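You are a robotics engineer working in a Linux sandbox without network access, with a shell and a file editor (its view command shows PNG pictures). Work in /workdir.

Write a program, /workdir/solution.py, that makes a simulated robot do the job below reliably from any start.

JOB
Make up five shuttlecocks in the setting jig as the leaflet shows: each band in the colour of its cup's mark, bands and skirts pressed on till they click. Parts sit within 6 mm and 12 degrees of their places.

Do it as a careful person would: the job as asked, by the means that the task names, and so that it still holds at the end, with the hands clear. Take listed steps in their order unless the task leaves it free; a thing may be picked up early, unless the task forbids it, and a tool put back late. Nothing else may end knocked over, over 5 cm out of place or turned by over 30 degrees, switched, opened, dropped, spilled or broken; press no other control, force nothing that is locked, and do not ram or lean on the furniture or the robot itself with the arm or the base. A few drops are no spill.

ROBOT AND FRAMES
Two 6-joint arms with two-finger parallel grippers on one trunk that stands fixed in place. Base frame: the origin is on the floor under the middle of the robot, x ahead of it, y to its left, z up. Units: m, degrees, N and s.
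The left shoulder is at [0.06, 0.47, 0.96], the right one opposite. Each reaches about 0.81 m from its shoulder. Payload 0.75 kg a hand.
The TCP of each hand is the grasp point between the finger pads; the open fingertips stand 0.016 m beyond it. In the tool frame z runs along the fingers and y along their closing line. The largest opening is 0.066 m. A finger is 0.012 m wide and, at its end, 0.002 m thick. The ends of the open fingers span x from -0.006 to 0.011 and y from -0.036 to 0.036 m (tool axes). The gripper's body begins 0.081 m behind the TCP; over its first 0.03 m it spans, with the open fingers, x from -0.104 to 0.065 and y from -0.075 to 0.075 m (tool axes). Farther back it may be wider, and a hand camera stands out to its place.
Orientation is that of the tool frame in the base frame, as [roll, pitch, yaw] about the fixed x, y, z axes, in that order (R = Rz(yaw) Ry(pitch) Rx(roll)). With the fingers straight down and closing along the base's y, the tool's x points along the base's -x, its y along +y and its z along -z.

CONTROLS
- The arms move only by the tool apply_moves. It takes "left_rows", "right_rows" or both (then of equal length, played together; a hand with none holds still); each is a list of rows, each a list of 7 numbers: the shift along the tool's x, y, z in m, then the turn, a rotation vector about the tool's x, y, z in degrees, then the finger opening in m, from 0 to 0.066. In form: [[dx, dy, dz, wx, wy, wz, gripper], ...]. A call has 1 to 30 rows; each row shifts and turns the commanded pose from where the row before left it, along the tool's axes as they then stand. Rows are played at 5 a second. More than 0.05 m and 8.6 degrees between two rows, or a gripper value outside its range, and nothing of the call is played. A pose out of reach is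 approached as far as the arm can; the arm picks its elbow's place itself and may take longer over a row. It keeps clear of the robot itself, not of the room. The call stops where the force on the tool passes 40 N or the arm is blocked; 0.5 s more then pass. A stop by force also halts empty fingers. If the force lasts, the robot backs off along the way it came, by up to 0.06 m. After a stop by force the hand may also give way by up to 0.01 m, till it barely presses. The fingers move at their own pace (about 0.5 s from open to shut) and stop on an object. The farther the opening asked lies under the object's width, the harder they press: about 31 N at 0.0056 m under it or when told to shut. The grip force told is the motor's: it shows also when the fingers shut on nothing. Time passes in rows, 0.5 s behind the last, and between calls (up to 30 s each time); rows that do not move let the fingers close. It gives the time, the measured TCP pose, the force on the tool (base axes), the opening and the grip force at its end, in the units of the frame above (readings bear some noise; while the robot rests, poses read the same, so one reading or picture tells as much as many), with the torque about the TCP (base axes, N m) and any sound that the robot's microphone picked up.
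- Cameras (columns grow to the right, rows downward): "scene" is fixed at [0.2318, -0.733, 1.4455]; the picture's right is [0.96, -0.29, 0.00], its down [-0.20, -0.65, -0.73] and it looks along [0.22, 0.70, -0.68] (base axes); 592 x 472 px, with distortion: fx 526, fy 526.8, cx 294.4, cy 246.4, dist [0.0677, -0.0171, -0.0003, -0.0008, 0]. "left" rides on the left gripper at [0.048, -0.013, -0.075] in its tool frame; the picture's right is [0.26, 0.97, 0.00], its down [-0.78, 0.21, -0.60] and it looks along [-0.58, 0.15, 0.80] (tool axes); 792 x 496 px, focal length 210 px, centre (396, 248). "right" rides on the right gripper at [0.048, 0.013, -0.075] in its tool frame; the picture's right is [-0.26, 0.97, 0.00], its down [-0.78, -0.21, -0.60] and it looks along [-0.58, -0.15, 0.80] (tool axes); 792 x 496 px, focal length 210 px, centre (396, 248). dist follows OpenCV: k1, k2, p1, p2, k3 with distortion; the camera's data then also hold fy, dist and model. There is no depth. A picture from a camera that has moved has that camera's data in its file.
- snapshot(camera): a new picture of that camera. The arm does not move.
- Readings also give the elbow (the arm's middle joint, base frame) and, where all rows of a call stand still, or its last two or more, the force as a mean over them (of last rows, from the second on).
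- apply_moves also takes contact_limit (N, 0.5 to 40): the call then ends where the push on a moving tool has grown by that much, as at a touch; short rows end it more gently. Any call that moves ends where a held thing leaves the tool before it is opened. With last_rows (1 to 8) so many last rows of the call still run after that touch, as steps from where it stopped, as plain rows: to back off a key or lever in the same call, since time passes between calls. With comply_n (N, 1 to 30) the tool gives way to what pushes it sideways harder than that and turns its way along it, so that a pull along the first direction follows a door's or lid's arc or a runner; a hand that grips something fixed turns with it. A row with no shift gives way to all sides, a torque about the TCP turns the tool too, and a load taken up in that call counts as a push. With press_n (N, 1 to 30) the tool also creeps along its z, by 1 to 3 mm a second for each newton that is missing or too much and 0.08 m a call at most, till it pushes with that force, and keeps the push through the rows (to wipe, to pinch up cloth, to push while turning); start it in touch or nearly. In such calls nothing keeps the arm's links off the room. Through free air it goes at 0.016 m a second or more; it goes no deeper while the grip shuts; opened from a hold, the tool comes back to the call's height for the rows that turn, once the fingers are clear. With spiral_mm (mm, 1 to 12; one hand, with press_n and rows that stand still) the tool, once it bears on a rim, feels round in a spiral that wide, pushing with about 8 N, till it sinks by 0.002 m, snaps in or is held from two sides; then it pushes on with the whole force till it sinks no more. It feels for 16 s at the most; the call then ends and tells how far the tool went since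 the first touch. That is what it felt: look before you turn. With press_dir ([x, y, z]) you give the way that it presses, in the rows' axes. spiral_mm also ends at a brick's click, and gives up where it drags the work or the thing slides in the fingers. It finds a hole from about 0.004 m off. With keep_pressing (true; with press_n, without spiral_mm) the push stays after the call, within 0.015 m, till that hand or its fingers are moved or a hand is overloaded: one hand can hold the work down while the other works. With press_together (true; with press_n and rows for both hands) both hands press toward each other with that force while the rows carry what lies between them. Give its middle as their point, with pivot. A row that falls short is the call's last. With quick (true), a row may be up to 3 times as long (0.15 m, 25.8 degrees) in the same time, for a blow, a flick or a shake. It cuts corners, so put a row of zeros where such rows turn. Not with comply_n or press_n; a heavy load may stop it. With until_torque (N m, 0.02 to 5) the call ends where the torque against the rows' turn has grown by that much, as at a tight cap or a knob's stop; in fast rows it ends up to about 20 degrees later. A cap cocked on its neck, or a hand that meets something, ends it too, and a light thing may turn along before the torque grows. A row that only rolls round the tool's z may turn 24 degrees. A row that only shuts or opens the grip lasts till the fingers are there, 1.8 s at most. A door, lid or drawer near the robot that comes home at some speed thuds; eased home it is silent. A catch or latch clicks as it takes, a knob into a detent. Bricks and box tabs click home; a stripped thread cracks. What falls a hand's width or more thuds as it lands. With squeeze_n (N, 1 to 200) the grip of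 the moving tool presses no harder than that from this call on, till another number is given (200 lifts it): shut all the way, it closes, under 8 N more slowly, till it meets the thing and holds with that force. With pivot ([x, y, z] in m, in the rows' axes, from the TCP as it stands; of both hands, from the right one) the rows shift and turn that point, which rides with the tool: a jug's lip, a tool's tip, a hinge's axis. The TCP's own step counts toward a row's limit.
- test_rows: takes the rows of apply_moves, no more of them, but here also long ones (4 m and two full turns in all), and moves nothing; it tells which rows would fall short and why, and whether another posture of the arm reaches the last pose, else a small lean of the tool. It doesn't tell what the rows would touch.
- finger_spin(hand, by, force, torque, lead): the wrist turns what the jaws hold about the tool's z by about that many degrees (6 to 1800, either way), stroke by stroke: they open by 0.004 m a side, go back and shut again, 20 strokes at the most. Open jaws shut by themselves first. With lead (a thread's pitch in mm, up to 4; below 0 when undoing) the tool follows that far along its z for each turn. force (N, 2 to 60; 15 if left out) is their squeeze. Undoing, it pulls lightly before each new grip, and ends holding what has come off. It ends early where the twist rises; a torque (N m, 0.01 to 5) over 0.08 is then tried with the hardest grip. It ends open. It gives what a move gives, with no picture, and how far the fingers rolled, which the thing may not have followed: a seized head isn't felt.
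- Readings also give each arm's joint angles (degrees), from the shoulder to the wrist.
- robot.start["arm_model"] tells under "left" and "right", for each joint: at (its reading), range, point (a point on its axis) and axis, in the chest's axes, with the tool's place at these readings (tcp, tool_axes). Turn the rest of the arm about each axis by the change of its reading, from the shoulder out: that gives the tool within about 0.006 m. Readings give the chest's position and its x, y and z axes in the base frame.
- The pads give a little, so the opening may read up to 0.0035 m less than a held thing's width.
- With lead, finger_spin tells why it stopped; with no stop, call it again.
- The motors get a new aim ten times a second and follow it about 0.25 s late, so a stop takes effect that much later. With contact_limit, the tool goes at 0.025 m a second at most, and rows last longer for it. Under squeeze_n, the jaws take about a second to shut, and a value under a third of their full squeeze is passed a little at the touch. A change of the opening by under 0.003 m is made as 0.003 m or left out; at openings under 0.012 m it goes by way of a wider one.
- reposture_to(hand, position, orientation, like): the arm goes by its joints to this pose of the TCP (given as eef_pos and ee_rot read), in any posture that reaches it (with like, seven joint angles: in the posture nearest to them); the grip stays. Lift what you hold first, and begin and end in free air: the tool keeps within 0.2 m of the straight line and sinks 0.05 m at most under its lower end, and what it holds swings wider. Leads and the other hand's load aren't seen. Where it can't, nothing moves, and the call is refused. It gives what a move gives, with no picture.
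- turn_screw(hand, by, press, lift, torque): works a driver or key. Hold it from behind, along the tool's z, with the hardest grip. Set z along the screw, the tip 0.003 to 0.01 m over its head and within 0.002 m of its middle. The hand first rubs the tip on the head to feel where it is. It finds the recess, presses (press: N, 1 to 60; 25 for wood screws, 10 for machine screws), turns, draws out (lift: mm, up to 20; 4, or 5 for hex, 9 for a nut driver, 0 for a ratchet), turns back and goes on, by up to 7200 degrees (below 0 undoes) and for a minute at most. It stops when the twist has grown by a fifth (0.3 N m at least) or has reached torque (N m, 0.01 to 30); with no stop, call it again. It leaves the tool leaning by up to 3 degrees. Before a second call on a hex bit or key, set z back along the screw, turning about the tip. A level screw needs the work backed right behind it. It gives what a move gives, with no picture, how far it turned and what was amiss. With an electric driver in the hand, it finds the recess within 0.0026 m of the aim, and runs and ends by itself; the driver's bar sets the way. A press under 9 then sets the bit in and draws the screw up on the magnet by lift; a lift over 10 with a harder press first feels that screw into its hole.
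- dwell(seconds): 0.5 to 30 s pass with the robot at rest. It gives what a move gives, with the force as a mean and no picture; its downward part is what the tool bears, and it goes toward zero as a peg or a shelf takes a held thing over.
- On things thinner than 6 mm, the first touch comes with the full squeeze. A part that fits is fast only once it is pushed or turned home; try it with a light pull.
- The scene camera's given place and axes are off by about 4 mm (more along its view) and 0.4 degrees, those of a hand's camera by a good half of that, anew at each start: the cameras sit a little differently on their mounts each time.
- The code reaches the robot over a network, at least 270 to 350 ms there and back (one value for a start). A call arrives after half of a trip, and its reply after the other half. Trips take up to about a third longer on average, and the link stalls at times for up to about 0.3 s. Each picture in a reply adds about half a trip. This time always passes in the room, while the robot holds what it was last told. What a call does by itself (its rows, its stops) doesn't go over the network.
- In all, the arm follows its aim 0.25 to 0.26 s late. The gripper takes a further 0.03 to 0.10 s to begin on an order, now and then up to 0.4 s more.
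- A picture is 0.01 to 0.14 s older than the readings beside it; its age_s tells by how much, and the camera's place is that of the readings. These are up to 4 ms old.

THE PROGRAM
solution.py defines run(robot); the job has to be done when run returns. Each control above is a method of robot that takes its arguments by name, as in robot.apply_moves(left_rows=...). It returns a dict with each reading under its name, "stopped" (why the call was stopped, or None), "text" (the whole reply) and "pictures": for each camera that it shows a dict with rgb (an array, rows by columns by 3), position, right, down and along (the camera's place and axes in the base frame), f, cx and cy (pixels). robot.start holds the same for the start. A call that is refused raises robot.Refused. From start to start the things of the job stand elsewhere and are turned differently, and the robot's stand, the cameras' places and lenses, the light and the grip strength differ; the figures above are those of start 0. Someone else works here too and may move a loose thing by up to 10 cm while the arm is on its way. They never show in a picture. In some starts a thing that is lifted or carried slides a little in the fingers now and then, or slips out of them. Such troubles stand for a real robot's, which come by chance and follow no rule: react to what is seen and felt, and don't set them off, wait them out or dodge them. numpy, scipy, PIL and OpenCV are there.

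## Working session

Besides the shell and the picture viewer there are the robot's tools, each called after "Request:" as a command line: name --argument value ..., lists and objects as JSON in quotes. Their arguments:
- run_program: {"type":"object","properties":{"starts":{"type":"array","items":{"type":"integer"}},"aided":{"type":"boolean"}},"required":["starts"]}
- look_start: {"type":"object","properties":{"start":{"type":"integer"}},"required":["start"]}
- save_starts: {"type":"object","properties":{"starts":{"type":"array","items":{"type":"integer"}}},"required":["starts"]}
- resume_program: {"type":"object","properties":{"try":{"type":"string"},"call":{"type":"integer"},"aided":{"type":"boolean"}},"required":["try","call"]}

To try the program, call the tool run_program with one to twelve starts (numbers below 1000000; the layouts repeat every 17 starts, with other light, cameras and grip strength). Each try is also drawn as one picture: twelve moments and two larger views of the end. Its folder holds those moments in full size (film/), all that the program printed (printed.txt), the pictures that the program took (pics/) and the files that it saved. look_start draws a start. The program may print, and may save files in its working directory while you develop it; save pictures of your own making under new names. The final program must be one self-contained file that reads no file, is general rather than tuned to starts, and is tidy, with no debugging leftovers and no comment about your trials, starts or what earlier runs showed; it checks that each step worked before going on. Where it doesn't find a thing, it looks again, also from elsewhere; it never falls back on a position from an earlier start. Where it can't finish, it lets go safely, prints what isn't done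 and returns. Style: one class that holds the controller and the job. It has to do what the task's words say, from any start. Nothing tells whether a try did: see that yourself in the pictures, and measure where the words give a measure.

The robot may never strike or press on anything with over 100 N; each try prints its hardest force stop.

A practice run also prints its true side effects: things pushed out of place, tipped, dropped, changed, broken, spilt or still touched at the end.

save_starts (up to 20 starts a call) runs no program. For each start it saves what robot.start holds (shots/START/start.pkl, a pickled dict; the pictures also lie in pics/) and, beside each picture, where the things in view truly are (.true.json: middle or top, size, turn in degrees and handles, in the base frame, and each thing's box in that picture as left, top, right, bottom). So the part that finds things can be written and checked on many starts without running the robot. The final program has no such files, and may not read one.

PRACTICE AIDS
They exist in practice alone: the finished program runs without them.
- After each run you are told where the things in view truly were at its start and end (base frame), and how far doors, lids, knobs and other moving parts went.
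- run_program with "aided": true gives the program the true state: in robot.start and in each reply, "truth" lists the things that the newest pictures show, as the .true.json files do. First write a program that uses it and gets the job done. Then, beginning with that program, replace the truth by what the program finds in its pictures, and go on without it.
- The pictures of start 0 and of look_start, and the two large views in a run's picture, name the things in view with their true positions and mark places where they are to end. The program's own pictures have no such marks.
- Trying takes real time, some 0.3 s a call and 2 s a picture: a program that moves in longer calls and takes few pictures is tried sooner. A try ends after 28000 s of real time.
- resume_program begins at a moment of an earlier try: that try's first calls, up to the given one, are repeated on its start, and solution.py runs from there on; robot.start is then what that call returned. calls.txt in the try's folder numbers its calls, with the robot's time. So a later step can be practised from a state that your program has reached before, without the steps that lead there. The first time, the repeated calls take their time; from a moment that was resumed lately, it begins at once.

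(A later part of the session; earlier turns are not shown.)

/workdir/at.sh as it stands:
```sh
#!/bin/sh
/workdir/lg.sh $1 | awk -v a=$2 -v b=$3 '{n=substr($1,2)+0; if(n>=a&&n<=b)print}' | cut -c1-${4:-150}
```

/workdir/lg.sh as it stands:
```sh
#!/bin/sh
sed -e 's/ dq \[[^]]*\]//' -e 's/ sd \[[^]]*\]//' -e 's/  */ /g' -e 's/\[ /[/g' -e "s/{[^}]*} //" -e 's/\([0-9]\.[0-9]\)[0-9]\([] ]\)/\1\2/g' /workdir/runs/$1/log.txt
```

```bash
cd /workdir && ./sum.sh 019_start6 019_start2 | cut -c1-330
```

```text
== 019_start6
 STOCK@34 missing [] 
34 L cork [0 216 6] g0 >0 L[0.6 0.1 -1.4] [-0.5 2.7] q0.8 w22.4 T[0.3 0.2 -0.2]/1 P-0.4/3 ok T[0. 0. 0.3]/0
71 R band green [0 -122 16] g0 >[57 75 0] L[-0.6 0. 0.2] [-0.1 -2.4] q0.8 w25.8 T[-0.4 0.2 0.8]/0 P-0.3/3 ok T[0. -1. 0.1]/0
97 L band green [57 75 0] g8 >0 L[-0.8 -0.1 -0.2] [-0.4 -0.9] q0.7 w25.8 T[0.2 0. -0.6]/0 P0.1/15! ok T[0. 0. 0.2]/0
133 L skirt [110 392 7] g0 >0 L[2.8 -0.2 -1.] [0.4 2.3] q0.4 w61.5 T[0.2 -0.2 0.8]/0 SLID T[-1.2 0.7 1.8]/0 P-3.1/12! ok T[0. 0. -0.1]/0
161 R cone [235 13 0] g33 >0 L[-1.9 0.3 0.6] [-0.2 -3.] q0.6 w16.3 T[0.1 1.4 1.4]/0 SLID T[0.6 1.6 0.7]/0 P-0.3/3 ok T[1. 2. -0.8]/2
191 R cork [0 168 6] g15 >1 L[2.8 -0. 1.3] [-1.6 -0.7] q0.9 w22.4 T[2.5 1.7 2.7]/2 SLID T[0.3 -0.3 1.3]/2 P-1.4/3 ok T[0. 0. 0.3]/0
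217 R cork [0 120 6] g0 >2 L[0.2 0.2 -0.2] [0. -0.7] q0.8 w22.4 T[0.8 0.8 0.5]/0 P-0.5/3 ok T[0. 0. 0.3]/0
244 R cork [0 72 6] g0 >3 L[-0.6 -0. -0.2] [0.3 -0.8] q0.8 w22.4 T[-0.4 0.4 0.4]/0 P-0.3/3 ok T[0. 0. 0.3]/0
274 R cork [0 24 6] g0 >4 L[-0.2 -0.1 -0.6] [-0.1 -0.] q0.9 w22.4 T[0.6 0.4 0.3]/0 P-0.8/3 ok T[0. 0. 0.3]/0
301 R band blue [0 -74 16] g15 >1 L[-0.4 0.1 -0.4] [0.2 -2.2] q0.6 w25.8 T[0. 0.1 -0.1]/0 P-0.3/12! ok T[0. 0. 0.1]/0
329 R band red [0 -266 16] g0 >2 L[0.2 -0. -2.7] [2.3 6.9] q0.5 w25.8 T[-0. 0.4 0.1]/0 P-0.0/9! ok T[0. 0. 0.1]/0
355 R band blue [0 -218 16] g0 >3 L[0.1 -0. -2.1] [1.1 5.6] q0.6 w25.8 T[0.9 0.7 -0.]/0 P0.0/15! ok T[0. 0. 0.1]/0
388 R band green [0 -170 16] g0 >4 L[0.8 -0.1 -2.] [-0.2 3.8] q0.6 w25.8 T[0.8 0.2 -0.1]/0 P-0.6/12! ok T[0. 0. 0.1]/0
418 L skirt [200 392 7] g15 >[130 104 25] L[2. 0. 0.6] [-0.4 1.3] q0.5 w62.6 SLID P0.1/3 ok
452 R skirt [130 104 25] g15 >4 L[-1.3 -0.3 0.7] [0.1 -0.3] q0.5 w61.2 SLID P-2.4/9! ok
489 L skirt [20 392 7] g15 >[130 104 25] L[0.6 0. 0.4] [0.1 0.4] q0.5 w61.2 T[0.2 -0.3 0.7]/0 P-0.2/3 ok T[0. 0. 1.9]/0
528 R skirt [130 104 25] g15 >3 L[-1.9 -0.1 0.7] [-0.6 -2.] q0.5 w61.2 T[-0.3 -0.8 1.5]/3 SLID T[0. -0. 0.7]/3 P-2.4/12! ok T[0. 0. -0.1]/0
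567 L skirt [155 308 7] g33 >2 L[1.4 0. 0.2] [0.2 2.5] q0.2 w61.2 T[0.6 0.2 0.7]/1 SLID T[0.4 0.1 0.4]/1 P-1.5/21! ok T[0. 0. -0.1]/0
611 L skirt [65 308 7] g15 >1 L[2.3 -0.2 0.5] [0.5 1.7] q0.5 w60.9 T[0.2 -0.5 1.2]/2 SLID T[-0.7 0.4 0.8]/2 P-3.4/18! ok T[0. 0. -0.1]/0
651 R cone [217 -165 0] g15 >1 L[-1. 0.3 0.5] [-0.8 -2.4] q0.9 w16.3 T[1.4 0.5 0.5]/1 SLID T[1.2 0.5 -0.]/1 P0.5/3 ok T[0. 0. 0.2]/0
682 R cone [-54 -127 0] g0 >2 L[0.5 0.3 0.9] [-0.9 -1.3] q0.8 w16.0 T[1.4 1.4 0.5]/1 SLID T[0.4 0.9 -0.4]/1 P-0.4/3 ok T[0. 0. -0.8]/0
710 R cone [84 -223 0] g0 >3 L[-0.7 0.2 0.4] [-0.1 -1.1] q0.9 w16.0 T[0.4 0.6 -0.5]/0 P-0.2/3 ok T[0. 0. -0.8]/0
733 R cone [-4 -404 0] g0 >4 L[-0.3 0.2 0.2] [-0.1 -0.8] q0.9 w16.3 T[0.9 0.4 0.5]/0 P-0.6/3 ok T[0. 0. -0.8]/0
== 019_start2
 STOCK@34 missing [] 
34 L cork [0 216 6] g0 >0 L[-0. 0. -0.6] [-0.4 0.5] q0.8 w22.6 T[0.5 -0.4 -0.4]/0 P-0.2/3 ok T[0. 0. 0.3]/0
64 R band green [0 -122 16] g8 >[57 75 -0] L[-0.1 0.1 -1.9] [-1.1 -2.1] q0.8 w25.6 P1.5/3 ok
93 L band green [57 75 -0] g0 >0 L[-0. -0.2 -0.3] [-1. 0.3] q0.6 w26.1 P-0.4/15! ok
128 L skirt [110 392 7] g0 >0 L[0.6 -0. 0.3] [-0.1 1.7] q0.4 w61.7 SLID P-2.5/12! ok
156 R cone [224 -136 0] g8 >[57 75 0] L[-1.3 0.2 1.4] [-0.4 -1.1] q0.9 w16.3 T[0.6 0.5 1.]/1 P-0.4/3 ok T[0. -1. 0.2]/0
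183 L cone [57 75 0] g0 >0 L[-0.4 -0.3 1.2] [0.6 -1.4] q0.9 w16.3 T[0.6 -0. 0.2]/1 SLID T[0.4 0.1 -1.]/1 P0.7/3 ok T[0. 0. 0.2]/0
210 L cork [0 168 6] g0 >1 L[-0.4 0.1 -0.6] [-0.4 0.1] q0.7 w22.6 T[0.1 0.6 -0.1]/0 P-0.4/3 ok T[0. 0. 0.3]/0
235 R cork [0 120 6] g8 >2 L[-0.2 0. -0.8] [-0.5 0.1] q0.9 w22.5 T[-0.3 0.1 -0.]/0 P-0.7/3 ok T[0. 0. 0.3]/0
266 R cork [0 72 6] g0 >3 L[-0.6 0. -0.1] [-0.4 -2.1] q0.8 w22.7 T[-0.4 -0.3 0.6]/0 P-0.9/3 ok T[0. 0. 0.3]/0
300 R cork [0 24 6] g0 >4 L[-0.6 0.1 -0.3] [-0.6 -1.2] q0.9 w22.5 T[-0. 0.5 -0.2]/0 P-0.4/3 ok T[0. 0. 0.3]/0
335 L band blue [0 -74 16] g21 >1 L[0.5 -0. -1.2] [-0. -2.] q0.7 w25.6 T[0.5 0.2 0.2]/0 P0.1/9! ok T[0. 0. 0.2]/0
363 R band red [0 -266 16] g8 >2 L[0.1 0.1 -1.3] [1.6 -1.9] q0.6 w26.1 T[0. 0.6 0.2]/0 P-0.7/15! ok T[0. 0. 0.2]/0
391 R band blue [0 -218 16] g0 >3 L[0.6 0. -3.] [2.5 7.7] q0.5 w25.9 P-0.0/9! ok
420 R band green [0 -170 16] g0 >4 L[-0. -0.1 -1.7] [0.7 3.5] q0.7 w25.9 T[0.4 0.1 0.]/0 P-1.1/15! ok T[0. 0. 0.1]/0
453 L skirt [200 392 7] g21 >[130 20 25] L[1. -0.2 -0.3] [-0.1 0.4] q0.5 w62.1 SLID P2.8/3 ok
490 R skirt [130 20 25] g8  FAILED STOCK@518 missing [] (skirt, [74 86 9]/72, )
518 R skirt [74 86 9]/72 g33 >4 L[0.7 0. -1.8] [1.5 -0.4] q0.4 w62.7 SLID P-9.3/12 TIPS0.5/15! ok
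563 L skirt [155 308 7] g21 >[130 20 25] L[0.7 -0.1 2.1] [-0.5 0.2] q0.4 w60.3 T[0.4 0.2 3.1]/1 SLID T[0.3 0.8 1.1]/1 P0.1/3 ok T[0. 0. 0.9]/0
592 R skirt [130 20 25] g8 >3 L[-1.8 0.2 0.] [-1.3 -1.1] q0.4 w60.7 T[0.3 -0.3 -0.4]/1 SLID T[0.9 0.8 -0.4]/1 P-2.3/12! ok T[1. 0. -0.1]/1
627 L skirt [65 308 7] g21 >2 L[0.5 -0.2 0.3] [-0.7 0.7] q0.4 w61.7 T[-0. 0. 1.4]/1 SLID T[0.3 0.5 1.]/1 P-2.0/15! ok T[0. 0. -0.1]/0
663 L skirt [20 392 7] g8 >1 L[1.5 -0.1 0.9] [-0.3 0.8] q0.4 w61.2 T[0.1 -0.8 2.1]/1 SLID T[-0.4 0.1 1.2]/1 P-3.6/15! ok T[0. 0. -0.1]/0
708 R cone [306 -270 0] g27 >1 L[-1. 0.1 0.2] [-0.7 -1.6] q0.7 w16.3 T[0.9 1.1 -0.1]/1 P-0.5/3 ok T[0. 0. 0.2]/0
736 R cone [113 -369 0] g8 >2 L[-1. 0.3 1.1] [0. -1.6] q0.9 w16.1 T[0.9 0.4 0.5]/1 P-2.1/3 ok T[1. 0. -0.8]/2
765 R cone [-19 -347 0] g0 >3 L[-0.5 0.2 0.8] [0.2 -0.7] q0.8 w16.1 T[0.2 0.2 0.1]/0 P-0.8/3 ok T[0. 0. 0.2]/0
792 R cone [48 -368 0] g0 >4 <802 STOP ['heard: thud', 'stopped in row 15 (right hand): the held thing left the tool; the commanded pose is now the measured one']> FAILED STOCK@828 missing [] (cone, [39 -349 20]/99, true [-0 -0 0]/101)
828 R cone [39 -349 20]/99 g120 >[48 -241 21] L[2.8 0.7 -0.7] [0.4 -2.] q0.6 w35.4 T[-0.4 0.5 0.7]/97 SLID T[0.2 0.6 -1.4]/97 P3.8/3 L[0.9 0.3 -0.2] [0.4 -0.9] q0.6 w35.4 T[0.2 1.2 -0.9]/95 P3.8/3 L[0.9 0.3 -0.2] [0.4 -1.] q0.6 w35.4 T[0.5 0.6 -1.7]/95 P3.6/3 L[1.1 0.3 -0.2] [0.4 -1.3] q0.6 w35.4 T[0.6 0.8 -1.6]/95 P3.8/3 L[1. 0
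937 R cone [48 -248 20]/101 g48 >4 L[-1.5 0.2 -0.9] [-0.2 -1.6] q0.8 w16.3 T[-1.3 0.8 -1.3]/2 P0.3/3 ok T[0. 0. 0.2]/0
```

View /workdir/runs/019_start6/film.png

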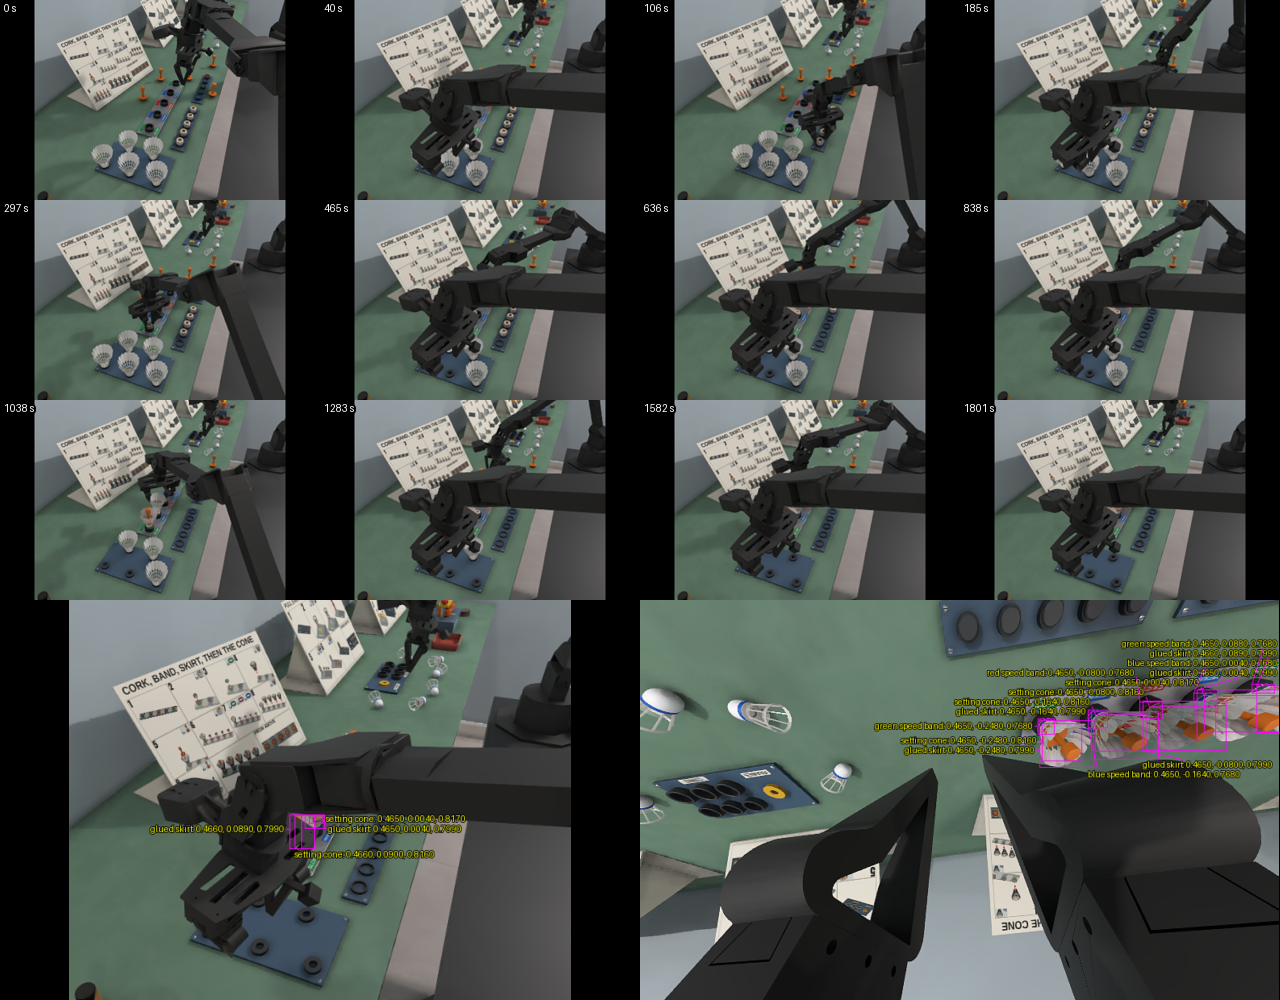

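```bash
cd /workdir && cat > sum.sh <<'EOF'
#!/bin/sh
# one line per leg; plain legs are short unless V=1
python - "$@" <<'P'
import sys,re,os
def show(cur):
    plain = cur.count(' L[')==1 and not re.search(r'FAIL|<|TIPS|STOCK|EXC',cur)
    m=re.search(r'ok T\[(.*?)\]/(\d+)',cur)
    if m and (max(abs(float(x)) for x in m.group(1).split())>2.1 or int(m.group(2))>3): plain=False
    if plain and not os.environ.get('V'): cur=re.sub(r' L\[.*? P(-?\d)',r' P\1',cur).replace('0. ','0 ')
    print(cur)
for run in sys.argv[1:]:
    print('==',run);cur=''
    for l in open(f'/workdir/runs/{run}/log.txt'):
        l=re.sub(r'\s+',' ',l).replace('[ ','[').replace(' ]',']').strip();m=re.match(r'\[(\d+)\] (.*)',l)
        if not m: continue
        n,t=m.groups()
        if t.startswith('PICK ') and 'FAILED' not in t:
            if cur: show(cur)
            cur=n+' '+re.sub(r'\.\d*','',t[5:].split(' q ')[0]).replace('left','L').replace('right','R').replace('grasp ','g').replace(']/0',']')
        elif t.startswith('PUT') and '[' in t and ' q ' in t: cur+=' >'+(t.split()[1] if 'None' not in t else re.sub(r'\.\d*','',t[9:].split('/')[0]))
        elif t.startswith('LOAD'): cur+=' L'+re.sub(r'(\d\.\d)\d',r'\1',t[5:]).replace('true ','T').replace('q ','q').replace('w ','w')
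        elif t.startswith('PRESS'): x=t.replace('TIPS ','').split();cur+=' %s%s/%s%s'%('TIPS' if 'TIPS' in t else 'P',x[4],x[6],'!' if x[8]=='True' else '')
        elif t.startswith('TEXT'): cur+='' if t=="TEXT None ['heard: snap']" else ' <%s %s>'%(n,t[5:170].replace('; the commanded pose is now the measured one',''))
        elif t.startswith(('PUT','PICK')): cur+=' '+t[4:].replace('true ','T')
        elif t.startswith('NOTE'): cur+=' <'+t[5:]+'>'
        elif t.startswith('STOCK'): cur+=' STOCK@'+n+t[5:t.index(']')+1]+' '+' '.join(re.sub(r"\.\d*|'",'',x) for x in re.findall(r"\('\w+', '\[.*?\)",t) if 'cone' not in x or ']/0' not in x)
        elif t.startswith('Traceback'): cur+=' EXC'
    show(cur)
P
EOF
./sum.sh 019_start1 019_start3 | cut -c1-420
```

```text
== 019_start1
 STOCK@34 missing [] 
34 L cork [0 216 6] g0 >0 P-0.5/3 ok T[0 0 0.3]/0
66 R band green [0 -122 16] g8 >[57 75 -0] <80 STOP ['stopped in row 23 (right hand): the held thing left the tool']> FAILED STOCK@107 missing [] (skirt, [20 376 9]/15, true [-0 6 -1]/0) (band, [56 69 0]/0, )
107 L band green [56 69 0] g0 >0 P-0.2/6! ok
134 L skirt [110 392 7] g0 >0 P-4.1/15! ok
170 R cone [256 -159 0] g8 >[57 75 0] P-0.1/3 ok T[1. 0 0.2]/0
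197 L cone [57 75 0] g0 >0 P0.3/3 ok T[0 0 0.2]/0
229 L cork [0 168 6] g0 >1 P-0.9/3 ok T[0 0 0.3]/0
256 R cork [0 72 6] g8 >2 P-1.1/3 ok T[0 0 0.3]/0
290 R cork [0 24 6] g0 >3 P-1.5/3 ok T[0 0 0.3]/1
320 R cork [0 120 6] g8 >4 P-0.8/3 ok T[0 0 0.3]/0
354 L band blue [0 -74 16] g21 >1 P-0.9/15! ok T[0 0 0.2]/0
393 R band red [0 -266 16] g8 >2 P0.4/9! ok T[0 0 0.2]/0
424 R band blue [0 -218 16] g0 >3 P0.4/15! ok
450 R band green [0 -170 16] g0 >4 P0.4/15! ok T[0 0 0.1]/0
482 L skirt [200 392 7] g21  FAILED STOCK@519 missing [] (skirt, [21 399 5]/7, true [-0 -3 2]/0) (skirt, [152 300 17]/78, true [0 1 1]/78) (skirt, [231 436 7]/69, )
519 L skirt [231 436 7]/69 g56 >[130 -64 25] P0.1/3 ok
553 R skirt [130 -64 25] g0 >4 P-0.8/9! ok
594 L skirt [65 308 7] g8 >[130 104 25] P0.5/3 ok T[0 0 1.9]/0
625 R skirt [130 104 25] g27 >3 L[0.4 0.1 -0.1] [-0.6 -0.2] q0.4 w61.4 T[0.5 0.4 0.8]/1 SLID T[-0. 0.2 0.8]/1 P4.3/3 L[0. -0.1 0.4] [-0. 2.7] q0.3 w61.4 T[-0.7 -1.2 1.3]/2 SLID T[0.2 -0.1 0.9]/2 P0.0/18 TIPS-12.8/18 FAILED T[12. -4. 17.9]/29 <743 None ['heard: thud']> STOCK@760 missing [('skirt', None)] (skirt, [151 300 17]/78, true [0 1 1]/78)
760 L skirt [20 392 7] g8 >[130 104 25] P0.9/3 ok T[0 1. 1.9]/0
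789 R skirt [130 104 25] g27 >3 L[-0.3 0.3 -0.7] [-0.5 -1.4] q0.4 w62.0 T[-0.3 0.9 0.1]/1 SLID T[-0.5 0.4 0.8]/1 P-10.2/15 TIPS3.0/18! ok T[-7. 4. 18.9]/13
849 L skirt [151 300 17]/78 g100 <854 STOP ['stopped in row 1 (right hand): the held thing left the tool']>  FAILED STOCK@887 missing [('skirt', None)] (skirt, [151 299 14]/75, true [0 1 1]/78)
887 L skirt [151 299 14]/75 g100 >[57 124 11] L[-0.9 -0.1 -1.6] [-1.2 -1.] q0.3 w63.5 T[0.9 2.1 0.2]/74 SLID T[0.1 0.7 1.1]/74 P6.0/3 L[-0.3 0.2 0.] [0.5 -0.3] q0.3 w63.5 T[0. 0.2 1.]/73 SLID T[0.5 0.2 1.2]/73 P5.6/3 L[0.1 0.1 0.] [-0.5 0.2] q0.3 w63.5 T[0.7 0.1 0.8]/73 P-2.6/3 ok T[-2. 0.4 -2.]/73
942 R skirt [57 124 11]/72 g33 >2 P-0.8/15! ok T[0 0 -0.1]/0
982 R cone [287 -258 0] g15 >2 P-1.0/3 ok T[0 0 -0.8]/0
1011 R cone [57 -241 0] g0 >3 L[-0.3 0.2 0.7] [-0.8 -1.] q0.7 w16.4 T[0.9 0.1 0.]/1 P-5.1/0 ok T[10. 1. -19.8]/22
1039 R cone [227 -355 0] g0 >4 L[-0.9 0.3 1.5] [-0.8 -1.4] q0.9 w16.1 T[1.2 0.4 1.]/1 SLID T[1.4 0.7 -0.5]/1 P8.6/3 L[-0.1 0.1 0.2] [-0. -0.2] q0.9 w16.1 T[0.5 1.1 -0.2]/1 P-4.5/3 ok
== 019_start3
 STOCK@34 missing [] 
34 L cork [0 216 6] g0 >0 P-2.5/3 ok T[0 0 0.3]/0
68 L band green [0 -122 16] g21 >0 L[0.3 0.1 1.5] [-0.4 1.1] q0.5 w26.1 T[1.4 -0.2 1.5]/0 P3.8/3 L[0. -0. 1.5] [1.2 -0.8] q0.6 w26.1 T[1.5 -0.4 1.3]/1 P-2.3/9! ok T[0. 0. 0.2]/1
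105 R cone [228 -101 0] g48 >[220 -380 0] P1.3/3 ok T[1. -2. 0.2]/0
138 L skirt [110 392 7] g0 >0 L[1.6 -0.1 0.1] [0.3 1.8] q0.4 w59.7 T[0.7 -0.3 0.7]/0 SLID T[0.1 -0.1 0.5]/0 P-2.9/9! ok T[-3. 0. 0.9]/4
179 L cone [234 126 0] g27 >0 P-0.2/3 ok T[1. 0 0.2]/1
203 L cork [0 168 6] g8 >1 P-0.4/3 ok T[0 0 0.3]/0
230 L cork [0 120 6] g15 >2 P-0.4/3 ok T[0 -0 -0.7]/0
261 R cork [0 24 6] g27 >3 P2.0/3 ok T[0 0 0.3]/0
296 R cork [0 72 6] g33 >4 P2.4/3 ok T[0 0 0.3]/2
322 L band blue [0 -74 16] g15 >1 P-1.2/18! ok T[0 0 0.1]/0
358 R band red [0 -266 16] g8 >[57 -75 -0] P-0.4/3 ok T[0 0 0.2]/0
388 L band red [57 -75 -0] g21 >2 P-1.4/15! ok T[0 0 0.2]/0
419 R band blue [0 -218 16] g27 >3 P-0.9/15! ok T[0 0 0.1]/0
458 R band green [0 -170 16] g15 >4 P-0.4/6! ok T[0 0 0.1]/0
483 L skirt [200 392 7] g33 >[130 -64 25] P-2.3/3 ok
517 R skirt [130 -64 25] g27 >4 L[1.3 0.2 1.5] [-0.6 -0.3] q0.3 w61.5 SLID P-3.6/6 TIPS-0.8/15! ok
573 L skirt [155 308 7] g33 >3 L[1.1 0.1 1.] [-0.2 0.6] q0.3 w61.8 T[0.6 -0.9 1.3]/1 SLID T[0.1 -0.3 0.3]/1 P-4.4/6 TIPS-1.2/12! ok T[-1. 1. -0.1]/2
629 L skirt [65 308 7] g21 >2 L[0.1 -0.1 0.9] [0.1 -0.8] q0.4 w61.2 T[0.2 0.6 1.2]/2 SLID T[-0.2 0.9 0.3]/2 P-3.3/9 TIPS-2.2/15! ok T[-1. 1. -0.1]/2
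682 L skirt [20 392 7] g8 >1 L[-0.4 -0. 0.5] [0.2 0.] q0.5 w60.3 T[0.3 -0. 0.8]/0 SLID T[0.5 -0.3 0.3]/0 P-3.5/15 TIPS-6.6/15! ok T[-1. 1. 18.9]/2
736 R cone [220 -380 0] g15 >[57 -50 0] P0.4/3 ok T[2. 1. 0.2]/0
769 L cone [57 -50 0] g15 >1 P-4.6/1 ok
795 R cone [258 -325 0] g48 >2 L[1. 0.1 -0.] [-0.5 0.1] q0.6 w16.2 T[1.2 0.8 -0.1]/1 P0.1/3 ok T[3. 1. -0.8]/4
825 R cone [15 -373 0] g27 >3 P-0.4/3 ok T[0 0 -0.8]/0
855 R cone [-57 -327 0] g15 >4 P-1.8/3 ok T[0 0 -0.8]/0
```

```bash
cd /workdir && ./sum.sh 019_start7 019_start0 | cut -c1-400
```

```text
== 019_start7
 STOCK@34 missing [] (cork, [-4 13 11]/64, true [-0 1 3]/59)
34 L cork [0 216 6] g0 >0 P-1.7/3 ok T[0 0 0.3]/0
70 L band green [0 -122 16] g21 >0 P-0.8/18! ok
102 L skirt [110 392 7] g0 >0 L[-0.2 -0. 0.2] [-0. 0.2] q0.4 w60.5 P-4.3/12 TIPS-5.5/18! ok
158 L cone [-58 -17 0] g0 >0 P-1.0/3 ok T[1. -1. 0.2]/2
186 L cork [0 168 6] g8 >1 P-0.2/3 ok T[0 0 0.3]/0
214 L cork [0 72 6] g21 >2 P-0.8/3 ok T[0 0 0.3]/0
245 L cork [0 120 6] g33 >3 P-0.9/3 ok T[0 0 0.3]/0
272 L cork [-4 13 11]/64 g15 >[-0 72 6] P-0.9/3 ok T[1. 0 0.7]/0
301 R cork [-0 72 6] g33 >4 P-0.8/3 ok T[0 0 0.3]/0
335 L band blue [0 -74 16] g15 >1 P-1.0/24! ok T[0 0 0.1]/0
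375 R band red [0 -266 16] g15 >[57 -75 0] P0.2/3 ok T[-1. 1. 0.1]/0
402 L band red [57 -75 0] g21 >2 P-0.6/12! ok T[0 0 0.2]/0
434 R band blue [0 -218 16] g27 >3 P-1.0/15! ok
470 R band green [0 -170 16] g15 >4 P-0.8/15! ok T[0 0 0.1]/0
501 L skirt [200 392 7] g40 >[130 -64 25] P0.0/3 ok
529 R skirt [130 -64 25] g27 >4 P-2.0/15! ok
569 L skirt [155 308 7] g40 >[130 -64 25] P-0.8/3 ok T[-0 0 0.9]/0
609 R skirt [130 -64 25] g27 >3 L[-3. -0.2 4.6] [-0.2 -3.3] q0.4 w60.3 T[-0.8 -1.5 6.2]/4 SLID T[-0.2 -0.4 1.6]/4 P-1.0/12 TIPS-10.2/1 FAILED T[6. -6. 2.9]/13 STOCK@693 missing [] (skirt, [131 -65 28]/13, true [-0 0 1]/13)
693 R skirt [131 -65 28]/13 g33  FAILED STOCK@728 missing [] (skirt, [132 -64 29]/22, true [-0 -1 1]/21)
728 L skirt [132 -64 29]/22 g85  FAILED STOCK@784 missing [('skirt', None)] 
784 L skirt [65 308 7] g40 >[130 -64 25] L[0.1 -0.2 -1.6] [-0. -5.7] q0.1 w58.8 T[-7.1 -4.9 7.3]/12 P3.1/3 L[2.4 -0.1 -0.8] [-4.4 -6.6] q0.1 w58.8 T[-8.8 -3.2 8.7]/14 SLID T[-11.9 2.4 9.1]/14 P-5.1/3 ok
830 R skirt [130 -64 25] g33  FAILED STOCK@867 missing [('skirt', None)] (skirt, [60 -71 9]/72, true [-0 0 0]/72)
867 L skirt [60 -71 9]/72 g48 >[130 -64 25] L[-2.2 0.7 2.4] [8.4 -1.5] q0.4 w59.8 T[-4.3 -1.7 3.6]/8 SLID T[0.4 1. 0.8]/8 P17.8/0 L[1.8 0.5 1.9] [1. 1.2] q0.5 w59.6 T[-0.7 0.7 1.9]/3 SLID T[0.6 -0.1 -0.]/3 P15.3/0 L[-0.1 0.2 0.8] [1.2 6.2] q0.5 w59.2 T[0.1 -3.7 1.]/8 SLID T[-0.1 -0.2 -0.1]/8 P15.5/0 L[0.4 0.1 -0.3] [-0.3 5.1] q0.5 w59.2 T[0.8 -1.7 -0.]/6 SLID T[-0. 0.5 0.1]/6 P15.0/0 L[0.1 -0. -0.
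988 L skirt [20 392 7] g40 >[130 -64 25] L[-1.4 -0. 0.] [2.9 -7.1] q0.1 w59.6 T[2.6 5.6 5.9]/9 SLID T[-0.3 5.7 5.6]/9 P-1.2/3 ok T[6. -16. -4.1]/55
1011 R skirt [130 -64 25] g33  FAILED STOCK@1049 missing [('skirt', None), ('skirt', None), ('skirt', None)] 
== 019_start0
 STOCK@34 missing [] (skirt, [64 276 8]/71, true [-0 1 0]/72)
34 L cork [0 216 6] g0 >0 P-0.2/3 ok T[0 0 0.3]/0
66 L band green [0 -122 16] g27 >0 P-1.3/18! ok
102 L skirt [110 392 7] g0 >0 P-3.6/18! ok T[0 0 -0.1]/0
134 L cone [61 -28 0] g15 >0 P-0.2/3 ok T[0 0 0.2]/0
158 L cork [0 168 6] g8 >1 P-1.6/3 ok T[0 0 0.3]/0
188 L cork [0 72 6] g21 >2 P-0.2/3 ok T[0 0 0.3]/1
222 R cork [0 24 6] g8 >3 P-0.3/3 ok T[0 0 0.3]/0
251 R cork [0 120 6] g27 >4 P-0.5/3 ok T[0 0 0.3]/0
280 L band blue [0 -74 16] g15 >1 P-0.5/18! ok T[0 0 0.1]/0
319 R band red [0 -266 16] g27 >2 P-0.3/15! ok T[0 0 0.1]/0
354 R band blue [0 -218 16] g8 >3 P0.1/15! ok T[0 0 0.2]/0
386 R band green [0 -170 16] g0 >4 P-0.2/18! ok T[0 0 0.1]/0
421 L skirt [200 392 7] g21 >[130 20 25] P0.5/3 ok
453 R skirt [130 20 25] g27 >4 P-6.2/15! ok
491 L skirt [155 308 7] g21 >[130 20 25] P0.5/3 ok T[0 0 1.9]/0
521 R skirt [130 20 25] g27 >3 P-1.4/15! ok T[0 -0 -0.1]/0
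565 L skirt [20 392 7] g21 >2 P-2.9/15! ok T[0 0 -0.1]/1
600 R cone [211 -177 0] g8 >[220 -380 0] P1.8/3 ok T[0 1. 0.2]/0
624 R cone [183 -290 0] g0 >[140 -380 0] P2.0/3 ok T[1. 1. 0.2]/0
654 R cone [111 -321 0] g0 >[220 -310 0] L[-0.9 0.3 2.1] [-1. -1.6] q0.9 w16.0 T[1.3 1. -0.1]/1 SLID T[1.5 1.2 -2.2]/1 P2.5/3 ok T[3. 2. 0.2]/0
681 R cone [220 -310 0] g0 >[57 -350 0] L[-1.5 0.4 3.8] [-0.9 -1.6] q0.9 w16.2 T[0.1 0. 1.8]/1 SLID T[0.8 0.4 -2.]/1 P1.9/3 ok T[3. 1. 0.2]/0
707 R cone [57 -350 0] g0 >[220 -310 0] L[-1.7 0.4 2.1] [-0.8 -1.6] q0.9 w16.0 T[0.4 0.5 -0.7]/1 SLID T[1.3 0.7 -2.8]/1 P3.0/3 ok T[3. 2. 0.2]/0
729 R cone [220 -310 0] g0 >[57 -350 0] L[-0.8 0.3 4.7] [-0.8 -1.8] q0.9 w16.2 T[1.8 0.2 3.2]/1 SLID T[1.6 0.3 -1.5]/1 P2.2/3 ok T[3. 1. 0.2]/0
753 R cone [57 -350 0] g0 >[220 -310 0] P2.8/3 ok T[1. 1. 0.2]/0
777 R cone [220 -310 0] g0 >[57 -350 0] P2.2/3 ok T[2. 1. 0.2]/0
803 R cone [57 -350 0] g0 >[220 -310 0] L[-1.2 0.3 2.4] [-0.8 -1.8] q0.9 w16.4 T[0.8 1.2 -1.]/1 SLID T[1.1 1.3 -3.4]/1 P3.6/3 L[-0.1 0.1 0.2] [0.3 -0.8] q0.9 w16.4 T[1.6 2.3 -3.7]/1 P3.8/3 L[-0.1 0.1 0.1] [0.4 -1.3] q0.9 w16.4 T[2.2 1.9 -3.4]/1 P4.0/3 L[-0.1 0.1 0.2] [0.4 -1.5] q0.9 w16.4 T[1.9 2.5 -3.9]/1 SLID T[1.4 2.1 -4.2]/1 P4.5/3 L[-0.1 0. 0.2] [0.1 -0.9] q0.9 w16.4 T[2.1 2.4 -4.4]/1 P4.1/3 
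907 R cone [223 -308 0] g0 >[57 -350 0] P1.8/3 ok T[0 -1. 0.2]/0
935 R cone [57 -350 0] g0 >[140 -310 0] L[-1.1 0.3 2.2] [-0.9 -1.4] q0.9 w16.4 T[1.3 0.9 0.1]/1 SLID T[1.6 1.2 -2.1]/1 P2.6/3 ok T[1. 3. 0.2]/0
961 R cone [140 -310 0] g0 >[57 -350 0] P2.1/3 ok T[2. 1. 0.2]/0
987 R cone [57 -350 0] g0 >[140 -310 0] P2.6/3 ok T[0 2. 0.2]/0
1009 R cone [140 -310 0] g0 >[57 -350 0] P2.2/3 ok T[1. 0 0.2]/0
1035 R cone [57 -350 0] g0 >[140 -310 0] P2.8/3 ok T[2. 2. 0.2]/0
1058 R cone [140 -310 0] g0 >[57 -350 0] P1.9/3 ok T[1. 1. 0.2]/0
1080 R cone [57 -350 0] g0 >[140 -310 0] P2.9/3 ok T[2. 2. 0.2]/0
1102 R cone [140 -310 0] g0 >[57 -350 0] P2.1/3 ok T[1. 0 0.2]/0
1125 R cone [57 -350 0] g0 >[140 -310 0] P2.2/3 ok T[2. 2. 0.2]/0
1149 R cone [140 -310 0] g0 >[57 -350 0] L[-1.1 0.3 2.4] [0.2 -1.6] q0.9 w16.4 T[1.1 0.2 1.3]/0 SLID T[1.6 0. -1.2]/0 P1.5/3 ok T[3. 1. 0.2]/0
1171 R cone [57 -350 0] g0 >[140 -310 0] P2.1/3 ok T[1. 1. 0.2]/0
1198 R cone [140 -310 0] g0 >[57 -350 0] P2.1/3 ok T[0 0 0.2]/0
1222 R cone [57 -350 0] g0 >[140 -310 0] P2.2/3 ok T[0 1. 0.2]/0
1248 R cone [140 -310 0] g0 >[57 -350 0] P2.2/3 ok T[2. 0 0.2]/0
1272 R cone [57 -350 0] g0 >[140 -310 0] P2.7/3 ok T[1. 1. 0.2]/0
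1294 R cone [140 -310 0] g0 >[57 -350 0] P1.9/3 ok T[2. 1. 0.2]/0
1317 R cone [57 -350 0] g0 >[140 -310 0] P2.1/3 ok T[1. 1. 0.2]/0
1344 R cone [140 -310 0] g0 >[57 -350 0] P2.0/3 ok T[1. 0 0.2]/0
```

```bash
cd /workdir && ./at.sh 019_start1 482 497 190; echo; ./at.sh 019_start2 470 498 190
```

```text
[482] look r band put innov [0.2 -0.1 0.5] [-0.1 -0. 0. ] 198 0.80
[482] refine band [130. -148. 25.]/0 step [-1.4 -0.3 0.7] [-1.8 1.7] q 0.43/72 true [0.9 0.9 2.4]/0
[482] PUT ok true [0. 0. 0.1]/0
[482] PICK left skirt [200. 392. 7.]/0 grasp 21 q [-16. 39. 91. 3. 29. -8.]
[483] go r at [47.7 -348.2 233.2] err [0.8 0.4 1.2] top 232 w 37.8
[485] go l at [199.9 393.3 108.8] err [-0.9 1.2 -1. ] top 228 w 65.4
[486] look l skirt pick innov [0.3 0.3 0. ] [0.1 -0.1 -0.1] 58 0.88
[486] refine skirt [200. 392. 7.]/0 step [-0.1 0.1 0. ] [0.1 0.6] q 0.68/261 
[487] go l at [199.2 392. 96. ] err [-1.2 -0.2 -0.8] top 109 w 65.4
[488] look l skirt pick innov [0.1 0. 0.1] [-0. -0. 0.] 43 0.84
[488] refine skirt [200. 392. 7.]/0 step [-0.1 0.2 -0.1] [0.2 0.8] q 0.64/264 
[489] push 0 z 94.9 err [-0.8 0.6 -0.8] Fz 0 w 65.4
[490] push 0 z 93.6 err [-0.8 0.3 -1.5] Fz -1 w 65.4
[491] push 0 z 96.3 err [0.1 0.3 1.2] Fz -6 w 65.4
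[492] go l at [199.6 392.7 78.7] err [-1. 0.6 -2.4] top 96 w 65.4
[493] push 0 z 77.9 err [0.5 -0.4 -0.5] Fz 2 w 65.4
[494] grip l 0 w 1.9 33.1 at [200.2 390.7 78. ]
[494] PICK FAILED
[495] grip l 14 w 13.9 0.0 at [200.5 391. 78.1]
[496] go l at [200.1 391.6 97.7] err [-0.5 0.4 -0.4] top 98 w 13.9
[496] SURVEY
[497] go l at [47.3 450.6 231. ] err [-0.4 -0.8 1.2] top 230 w 13.9

[470] push 0 z 80.1 err [0.3 -0.6 1.7] Fz -4 w 65.7
[471] push 0 z 77.0 err [-0.7 0.1 -1.8] Fz 2 w 65.7
[472] grip l 0 w 62.1 32.8 at [200.1 392.3 77.1]
[473] go l at [200.7 392.4 88. ] err [0.5 0.2 0.8] top 87 w 62.1
[473] PUT None [130. 20. 25.6]/0 q [-52. 67. 34. 4. 59. -5.]
[475] go l at [127.8 21. 112.1] err [-2.1 -1. -2.7] top 150 w 62.1
[476] look l skirt put innov [0.1 -0. -0.1] [0. -0. 0.] 288 0.89
[476] LOAD [1. -0.2 -0.3] [-0.1 0.4] q 0.5 w 62.1 SLID 
[477] go l at [129.2 21.1 109.8] err [-0.4 -0.1 3.5] top 112 w 61.7
[478] push 0 z 106.1 err [0.1 -0.6 -1.2] Fz 0 w 61.7
[479] push 0 z 104.1 err [0. -0.4 0.5] Fz -4 w 61.7
[480] push 0 z 103.0 err [-0.5 0.1 0.7] Fz 0 w 61.7
[481] push 0 z 103.4 err [0.6 -0.1 1.8] Fz 3 w 61.7
[482] push 1 z 99.8 err [-0.1 -0.1 -2.2] Fz 3 w 61.7
[483] push 0 z 99.6 err [0.2 0.1 1.2] Fz -1 w 61.7
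[484] push 1 z 99.0 err [0.3 0.3 0.8] Fz 2 w 61.7
[485] push 1 z 99.1 err [0.1 0.2 1.5] Fz 5 w 61.7
[486] push 3 z 98.9 err [1.1 0.1 1.2] Fz 7 w 61.7
[487] push 0 z 99.0 err [-0.8 -0.8 0.1] Fz -4 w 61.7
[487] PRESS 11 calls above 2.8 push 3 click False w 61.7
[488] grip l 66 w 66.0 0.0 at [129.1 19.5 101.2]
[489] go l at [129.2 19.4 124.5] err [0.2 0. 3.3] top 121 w 66.0
[490] look l skirt put innov [-0.1 -0. 0.1] [0. 0. -0.] 267 0.88
[490] refine skirt [130. 20. 25.6]/0 step [-2.5 2.6 -0.2] [0.1 -4.5] q 0.12/261 
[490] PUT ok 
[490] PICK right skirt [130. 20. 25.6]/0 grasp 8 q [48. 64. 36. -0. 70. -5.]
[491] go l at [48.2 449.7 230.6] err [1. -0.4 0.9] top 233 w 66.0
[493] go r at [130.4 20. 126.4] err [-1.8 -0.3 -1.2] top 231 w 65.9
[494] look r skirt pick innov [-0. 0.2 -0.1] [-0. 0. 0.] 340 0.89
[494] refine skirt [130. 20. 25.6]/0 step [2.3 -1.1 -0. ] [-0.6 -4.3] q 0.13/257 
[494] PICK FAILED
[495] go r at [130.9 21.1 147.7] err [1.2 0.2 1.4] top 146 w 65.9
[495] SURVEY
[496] go r at [48.3 -352.2 230.6] err [0.5 -0.4 2.4] top 235 w 65.9
```

```bash
cd /workdir && ./at.sh 019_start3 695 737 130; echo; ./at.sh 019_start7 609 668 130
```

```text
[695] go l at [131.2 103.2 105. ] err [-0.8 -0. -1.3] top 115 w 60.3
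[696] push 0 z 102.4 err [0.3 0.1 -0. ] Fz 4 w 60.3
[697] push 0 z 100.3 err [-0.1 0.2 -0.7] Fz 3 w 60.3
[698] push 0 z 97.5 err [-0.9 -0.4 -1.4] Fz 0 w 60.3
[699] push 0 z 97.4 err [0.7 -0.3 1.3] Fz 0 w 60.3
[700] push 1 z 97.3 err [-0.2 0. 1.3] Fz -2 w 60.3
[701] push 3 z 96.4 err [1.2 -0.3 0.5] Fz 5 w 60.3
[702] push 3 z 96.4 err [-0.2 -0.2 1.3] Fz 6 w 60.0
[703] push 6 z 95.2 err [0.9 -0.2 0.3] Fz 9 w 59.7
[704] push 6 z 95.0 err [1. -0.2 1.2] Fz 7 w 59.7
[705] push 9 z 95.2 err [-0.4 -0.2 1.6] Fz 5 w 59.7
[706] push 12 z 93.0 err [-1.4 -0.1 -0.8] Fz 18 w 59.4
[707] push 12 z 93.0 err [-0.9 -0.1 1.4] Fz 18 w 59.4
[708] push 15 z 92.5 err [0.3 -0.2 0.9] Fz 20 w 59.4
[710] push 0 z 93.7 err [0.1 0.6 1.2] Fz -2 w 59.4
[710] PRESS 16 calls above -3.5 push 15 click False w 59.4
[711] grip l 66 w 66.0 0.0 at [132.4 102.9 93.7]
[712] go l at [132. 103. 113.] err [-0.4 -0. -0.7] top 114 w 66.0
[713] look l skirt put innov [-0.1 -0.1 -0.3] [0. 0. -0.] 318 0.89
[714] go l at [131. 103.3 124.9] err [0.8 -0.1 1.1] top 124 w 48.0
[715] push 0 z 120.5 err [-0.4 -0.4 -1.9] Fz 3 w 48.0
[716] push 0 z 120.7 err [1.8 0.8 0.8] Fz 1 w 48.0
[717] push 0 z 120.5 err [-0.6 0.5 0.7] Fz -2 w 48.0
[718] push 0 z 119.5 err [0.5 0. -0.3] Fz 1 w 48.0
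[719] push 0 z 116.6 err [-0.4 0.1 -1.5] Fz 1 w 48.0
[720] push 0 z 113.8 err [-0.6 0.4 -1.4] Fz -4 w 48.0
[721] push 0 z 108.5 err [-1.6 -0.1 -3.8] Fz 1 w 48.0
[722] push 0 z 106.5 err [-0.2 0.2 -0.6] Fz 3 w 48.0
[723] push 0 z 105.2 err [0.8 0.2 0.1] Fz 0 w 48.0
[724] push 0 z 104.0 err [0.4 0.3 0.1] Fz 1 w 48.0
[725] push 0 z 100.8 err [-0.5 0.1 -1.7] Fz 1 w 48.0
[726] push 0 z 100.9 err [0.6 -0. 1.4] Fz -0 w 48.0
[727] push 1 z 99.8 err [0.9 -0.1 0.3] Fz 6 w 47.4
[728] push 1 z 100.0 err [-0. 0.2 1.6] Fz -1 w 47.4
[729] push 3 z 99.6 err [-0.7 -0.2 1. ] Fz 8 w 47.4
[730] push 6 z 99.3 err [-0.4 -0.2 1.1] Fz 9 w 47.1
[731] push 9 z 98.8 err [-0.4 -0. 0.9] Fz 14 w 46.8
[732] push 12 z 98.6 err [-0.2 -0.1 1.2] Fz 17 w 46.8
[733] TEXT None ['heard: snap']
[733] push 15 z 95.3 err [-0.8 -0.3 -1.9] Fz 21 w 45.6
[734] push 0 z 96.2 err [-0.7 0.2 0.9] Fz 2 w 45.6
[734] PRESS TIPS 21 calls above -6.6 push 15 click True w 45.6
[735] go l at [129.2 104.3 115.2] err [0.2 -0.2 -1. ] top 116 w 45.6
[736] look l skirt put innov [0. 0.1 0.2] [-0. -0. 0.] 336 0.88
[736] refine skirt [130. 104. 25.6]/0 step [-1.4 1.8 -0.8] [3.2 1.4] q 0.21/240 true [-1. 1. 18.9]/2
[736] PUT ok true [-1. 1. 18.9]/2
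[736] PICK right cone [220. -380. 0.]/0 grasp 15 q [13. 61. 47. 1. 54. 3.]
[737] go l at [-52. 350.1 228.8] err [1. -0.9 1.1] top 230 w 48.0

[609] look l skirt put innov [0. -0.2 -0. ] [0. -0. -0.] 173 0.92
[609] refine skirt [130. -64. 25.6]/0 step [-0.4 -0.6 0.4] [-0.1 0.1] q 0.47/264 true [0.5 0.2 0.5]/0
[609] PUT ok true [-0. 0. 0.9]/0
[609] PICK right skirt [130. -64. 25.6]/0 grasp 27 q [39. 71. 27. 11. 55. -7.]
[610] go l at [-50.8 351.8 228.9] err [0.8 -0.6 -0. ] top 231 w 65.9
[612] go r at [130.7 -62.8 127.8] err [1.6 0.7 -0.8] top 234 w 65.9
[613] look r skirt pick innov [0. 0.1 -0.1] [0. -0. -0.1] 217 0.84
[613] refine skirt [130. -64. 25.6]/0 step [-0.4 -0.3 0.6] [0.1 -0.1] q 0.53/262 true [0.6 0. 0.3]/0
[614] go r at [129.8 -63.4 120.6] err [1. 0.2 4.5] top 128 w 65.9
[615] look r skirt pick innov [-0.1 0. 0. ] [-0. 0. 0.] 219 0.86
[615] refine skirt [129.5 -64. 26.2]/0 step [-0. 0.1 0. ] [-0.1 -0.1] q 0.53/264 true [0.5 -0.2 0.3]/0
[616] push 0 z 119.6 err [-0.1 -0.5 1.5] Fz 0 w 65.9
[617] push 0 z 118.8 err [0.2 -0.9 1.7] Fz 2 w 65.9
[618] push 0 z 106.4 err [-2.6 -0.5 -9.9] Fz -0 w 65.9
[619] push 0 z 119.8 err [0.7 -0.7 5.4] Fz -2 w 65.9
[620] push 0 z 112.8 err [-0.9 -0.5 -4.5] Fz -0 w 65.9
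[621] push 0 z 116.5 err [0.6 -0.4 2.1] Fz -2 w 65.9
[622] push 0 z 114.0 err [-0.7 -0.1 -1.1] Fz -2 w 65.9
[623] go r at [129.4 -64.1 101.4] err [0. -0.2 1. ] top 114 w 65.9
[624] push 0 z 96.8 err [-1. 0.6 -2.1] Fz -2 w 65.9
[625] push 0 z 98.7 err [-0.4 -0.4 1.4] Fz 0 w 65.9
[626] grip r 0 w 60.3 32.9 at [129.2 -64.9 98.4]
[627] go r at [129.2 -65. 108.6] err [-0.1 -0. 0.2] top 108 w 60.3
[627] PUT 3 [130. -64. 25.6]/0 q [39. 70. 27. 10. 55. -7.]
[628] go r at [129. -64.2 117.2] err [0. 0.6 0.2] top 120 w 60.3
[629] look r skirt put innov [0. -0.1 0.3] [-0. -0. -0.] 225 0.86
[629] LOAD [-3. -0.2 4.6] [-0.2 -3.3] q 0.4 w 60.3 true [-0.8 -1.5 6.2]/4 SLID true [-0.2 -0.4 1.6]/4
[630] go r at [130.7 -62.8 104.7] err [-0.1 0. 1.6] top 117 w 60.3
[631] push 0 z 102.9 err [-1.3 1. 0.7] Fz 1 w 60.3
[632] push 0 z 101.6 err [-0.2 1. 1.2] Fz 2 w 60.3
[633] push 0 z 100.6 err [-0.4 1. 1.4] Fz 1 w 60.3
[634] push 0 z 94.0 err [-0.7 0.1 -5.3] Fz -1 w 60.3
[635] push 0 z 104.2 err [-0.1 0.4 5.7] Fz -3 w 60.3
[636] push 0 z 95.4 err [-1. -0. -6.3] Fz 1 w 60.3
[637] push 0 z 99.3 err [-0.6 0. 0.7] Fz 1 w 60.3
[638] push 0 z 99.1 err [-0.2 0. 1.2] Fz 0 w 60.3
[639] push 1 z 96.1 err [-0.7 -0. -1.6] Fz 0 w 60.3
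[640] push 0 z 96.4 err [1. -0.6 1.7] Fz 3 w 60.3
[641] push 1 z 92.3 err [1.2 0.5 -2.7] Fz 5 w 60.3
[642] push 0 z 92.7 err [0.5 0.7 1.8] Fz 1 w 60.3
[643] push 1 z 92.4 err [0.4 0.5 1. ] Fz 1 w 60.3
[644] push 3 z 91.8 err [0.9 0.1 0.8] Fz 5 w 60.1
[645] push 3 z 91.7 err [1. 0.1 1.3] Fz 4 w 60.1
[646] push 6 z 91.7 err [-1.2 -0.3 1.4] Fz 4 w 60.1
[647] push 9 z 92.0 err [-2.7 -0.2 1.7] Fz 4 w 60.1
[648] push 12 z 83.9 err [-2.5 -11.4 -6.7] Fz 11 w 57.3
[650] push 0 z 93.4 err [0.1 -0.9 9.4] Fz -2 w 57.1
[650] PRESS 21 calls above -1.0 push 12 click False w 57.1
[651] grip r 66 w 65.9 0.1 at [136.7 -74.3 84.4]
[652] go r at [137.9 -73.5 107.1] err [1.5 -0.2 2.7] top 104 w 65.9
[653] look r skirt put innov [-0.5 0.1 -0.2] [0. 0.2 -0.1] 187 0.81
[654] go r at [125.5 -68.9 116.9] err [-2.9 -0.5 -6.5] top 123 w 48.1
[655] push 0 z 117.7 err [1.7 -0.3 -1. ] Fz 1 w 48.1
[656] push 0 z 124.2 err [0.1 -0.3 5.5] Fz -2 w 48.1
[657] push 0 z 118.2 err [-1.5 -0.7 -3.5] Fz -0 w 48.1
[658] push 0 z 119.3 err [-0.1 -1.1 0.5] Fz -2 w 48.1
[659] push 0 z 112.1 err [-1.9 -0.9 -6.8] Fz -4 w 48.1
[660] push 0 z 116.2 err [-0.1 -0.1 -2.5] Fz 2 w 48.1
[661] push 0 z 114.1 err [-0.6 -0.1 -0.7] Fz 1 w 48.1
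[662] push 0 z 106.9 err [-1.1 0.1 -5.8] Fz 2 w 48.1
[663] push 0 z 107.4 err [-0.9 -0.2 1.9] Fz -2 w 48.1
[664] push 1 z 103.0 err [0.6 0.1 -3. ] Fz 0 w 48.1
[665] push 0 z 97.0 err [-1.6 -0.4 -4.6] Fz 1 w 48.1
[666] push 0 z 91.2 err [-1.4 -0.3 -4.3] Fz 1 w 48.1
[667] push 0 z 91.6 err [0.5 0.4 0.4] Fz 1 w 48.1
[667] PRESS TIPS 14 calls above -10.2 push 1 click False w 48.1
[668] go r at [128.3 -67.4 116.3] err [1.2 -1.2 4.6] top 112 w 48.1
```

```bash
cd /workdir/dev && cat pic.py near.py && export OMP_NUM_THREADS=1 && ../at.sh 019_start1 497 506 100 && grep -n "^49[2-6]" ../runs/019_start1/calls.txt | cut -c1-250
```

```text
"pic.py RUN n n n: whole pictures with believed parts overlaid"
from lib import *
L={l['n']:l for l in looks(sys.argv[1])};ims=[]
for n in sys.argv[2:]:
    l=L[int(n)];v=getview(l);im=cv2.resize((255*(v.raw/255)**.75).astype(np.uint8),None,fx=1,fy=1)
    for p in l.get('parts',[]):
        e=part_outline(p['kind'],p['colour'])(v,inverse(v.pose)@p['pose']);dots(im,e.pixels[visible(v,e.pixels)>0][::2],(255,0,255),.6)
    cv2.putText(im,n+' '+l['tag'],(3,13),0,.5,(255,255,0));ims.append(im)
mont(ims,'../pics/a.png',2)
"near.py RUN:n:kind ...: the believed part of that kind nearest the tool"
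from lib import *
ims=[]
for a in sys.argv[1:]:
    run,n,kind=a.split(':');l={l['n']:l for l in looks(run)}[int(n)];v=getview(l);T=v.pose@inverse(l['camera'])
    p=min((p for p in l['parts'] if p['kind']==kind),key=lambda p:apart(p['pose'],T))
    ims.append(overlay(v,p['pose'],kind,p['colour'],330,a))
mont(ims,'../pics/a.png',5)
[497] go l at [47.3 450.6 231. ] err [-0.4 -0.8 1.2] top 230 w 13.9
[500] go l at [91.4 386.1 190. ] err [-0.8 -0.3 0.2] top 229 w 66.0
[501] look l survey innov [0.1 -0.1 -0. ] [0. -0. -0.1] 212 0.79
[502] go l at [65.8 243.6 239.7] err [-1.1 -0.7 -1. ] top 241 w 66.0
[503] look l survey innov [-0.1 -0. 0.1] [-0. 0. 0.] 208 0.77
[504] go l at [-4.1 197.3 130.3] err [1.3 1.3 -0.8] top 240 w 66.0
[505] look l survey innov [-0.2 -0.1 -0.1] [-0. 0. 0.] 217 0.65
[506] go l at [-18.2 109.1 132.7] err [1. 0. 0.9] top 132 w 66.0
492:492 1215.2 s apply_moves
493:493 1217.1 s apply_moves
494:494 1218.7 s apply_moves
495:495 1220.6 s apply_moves
496:496 1224.5 s apply_moves
```

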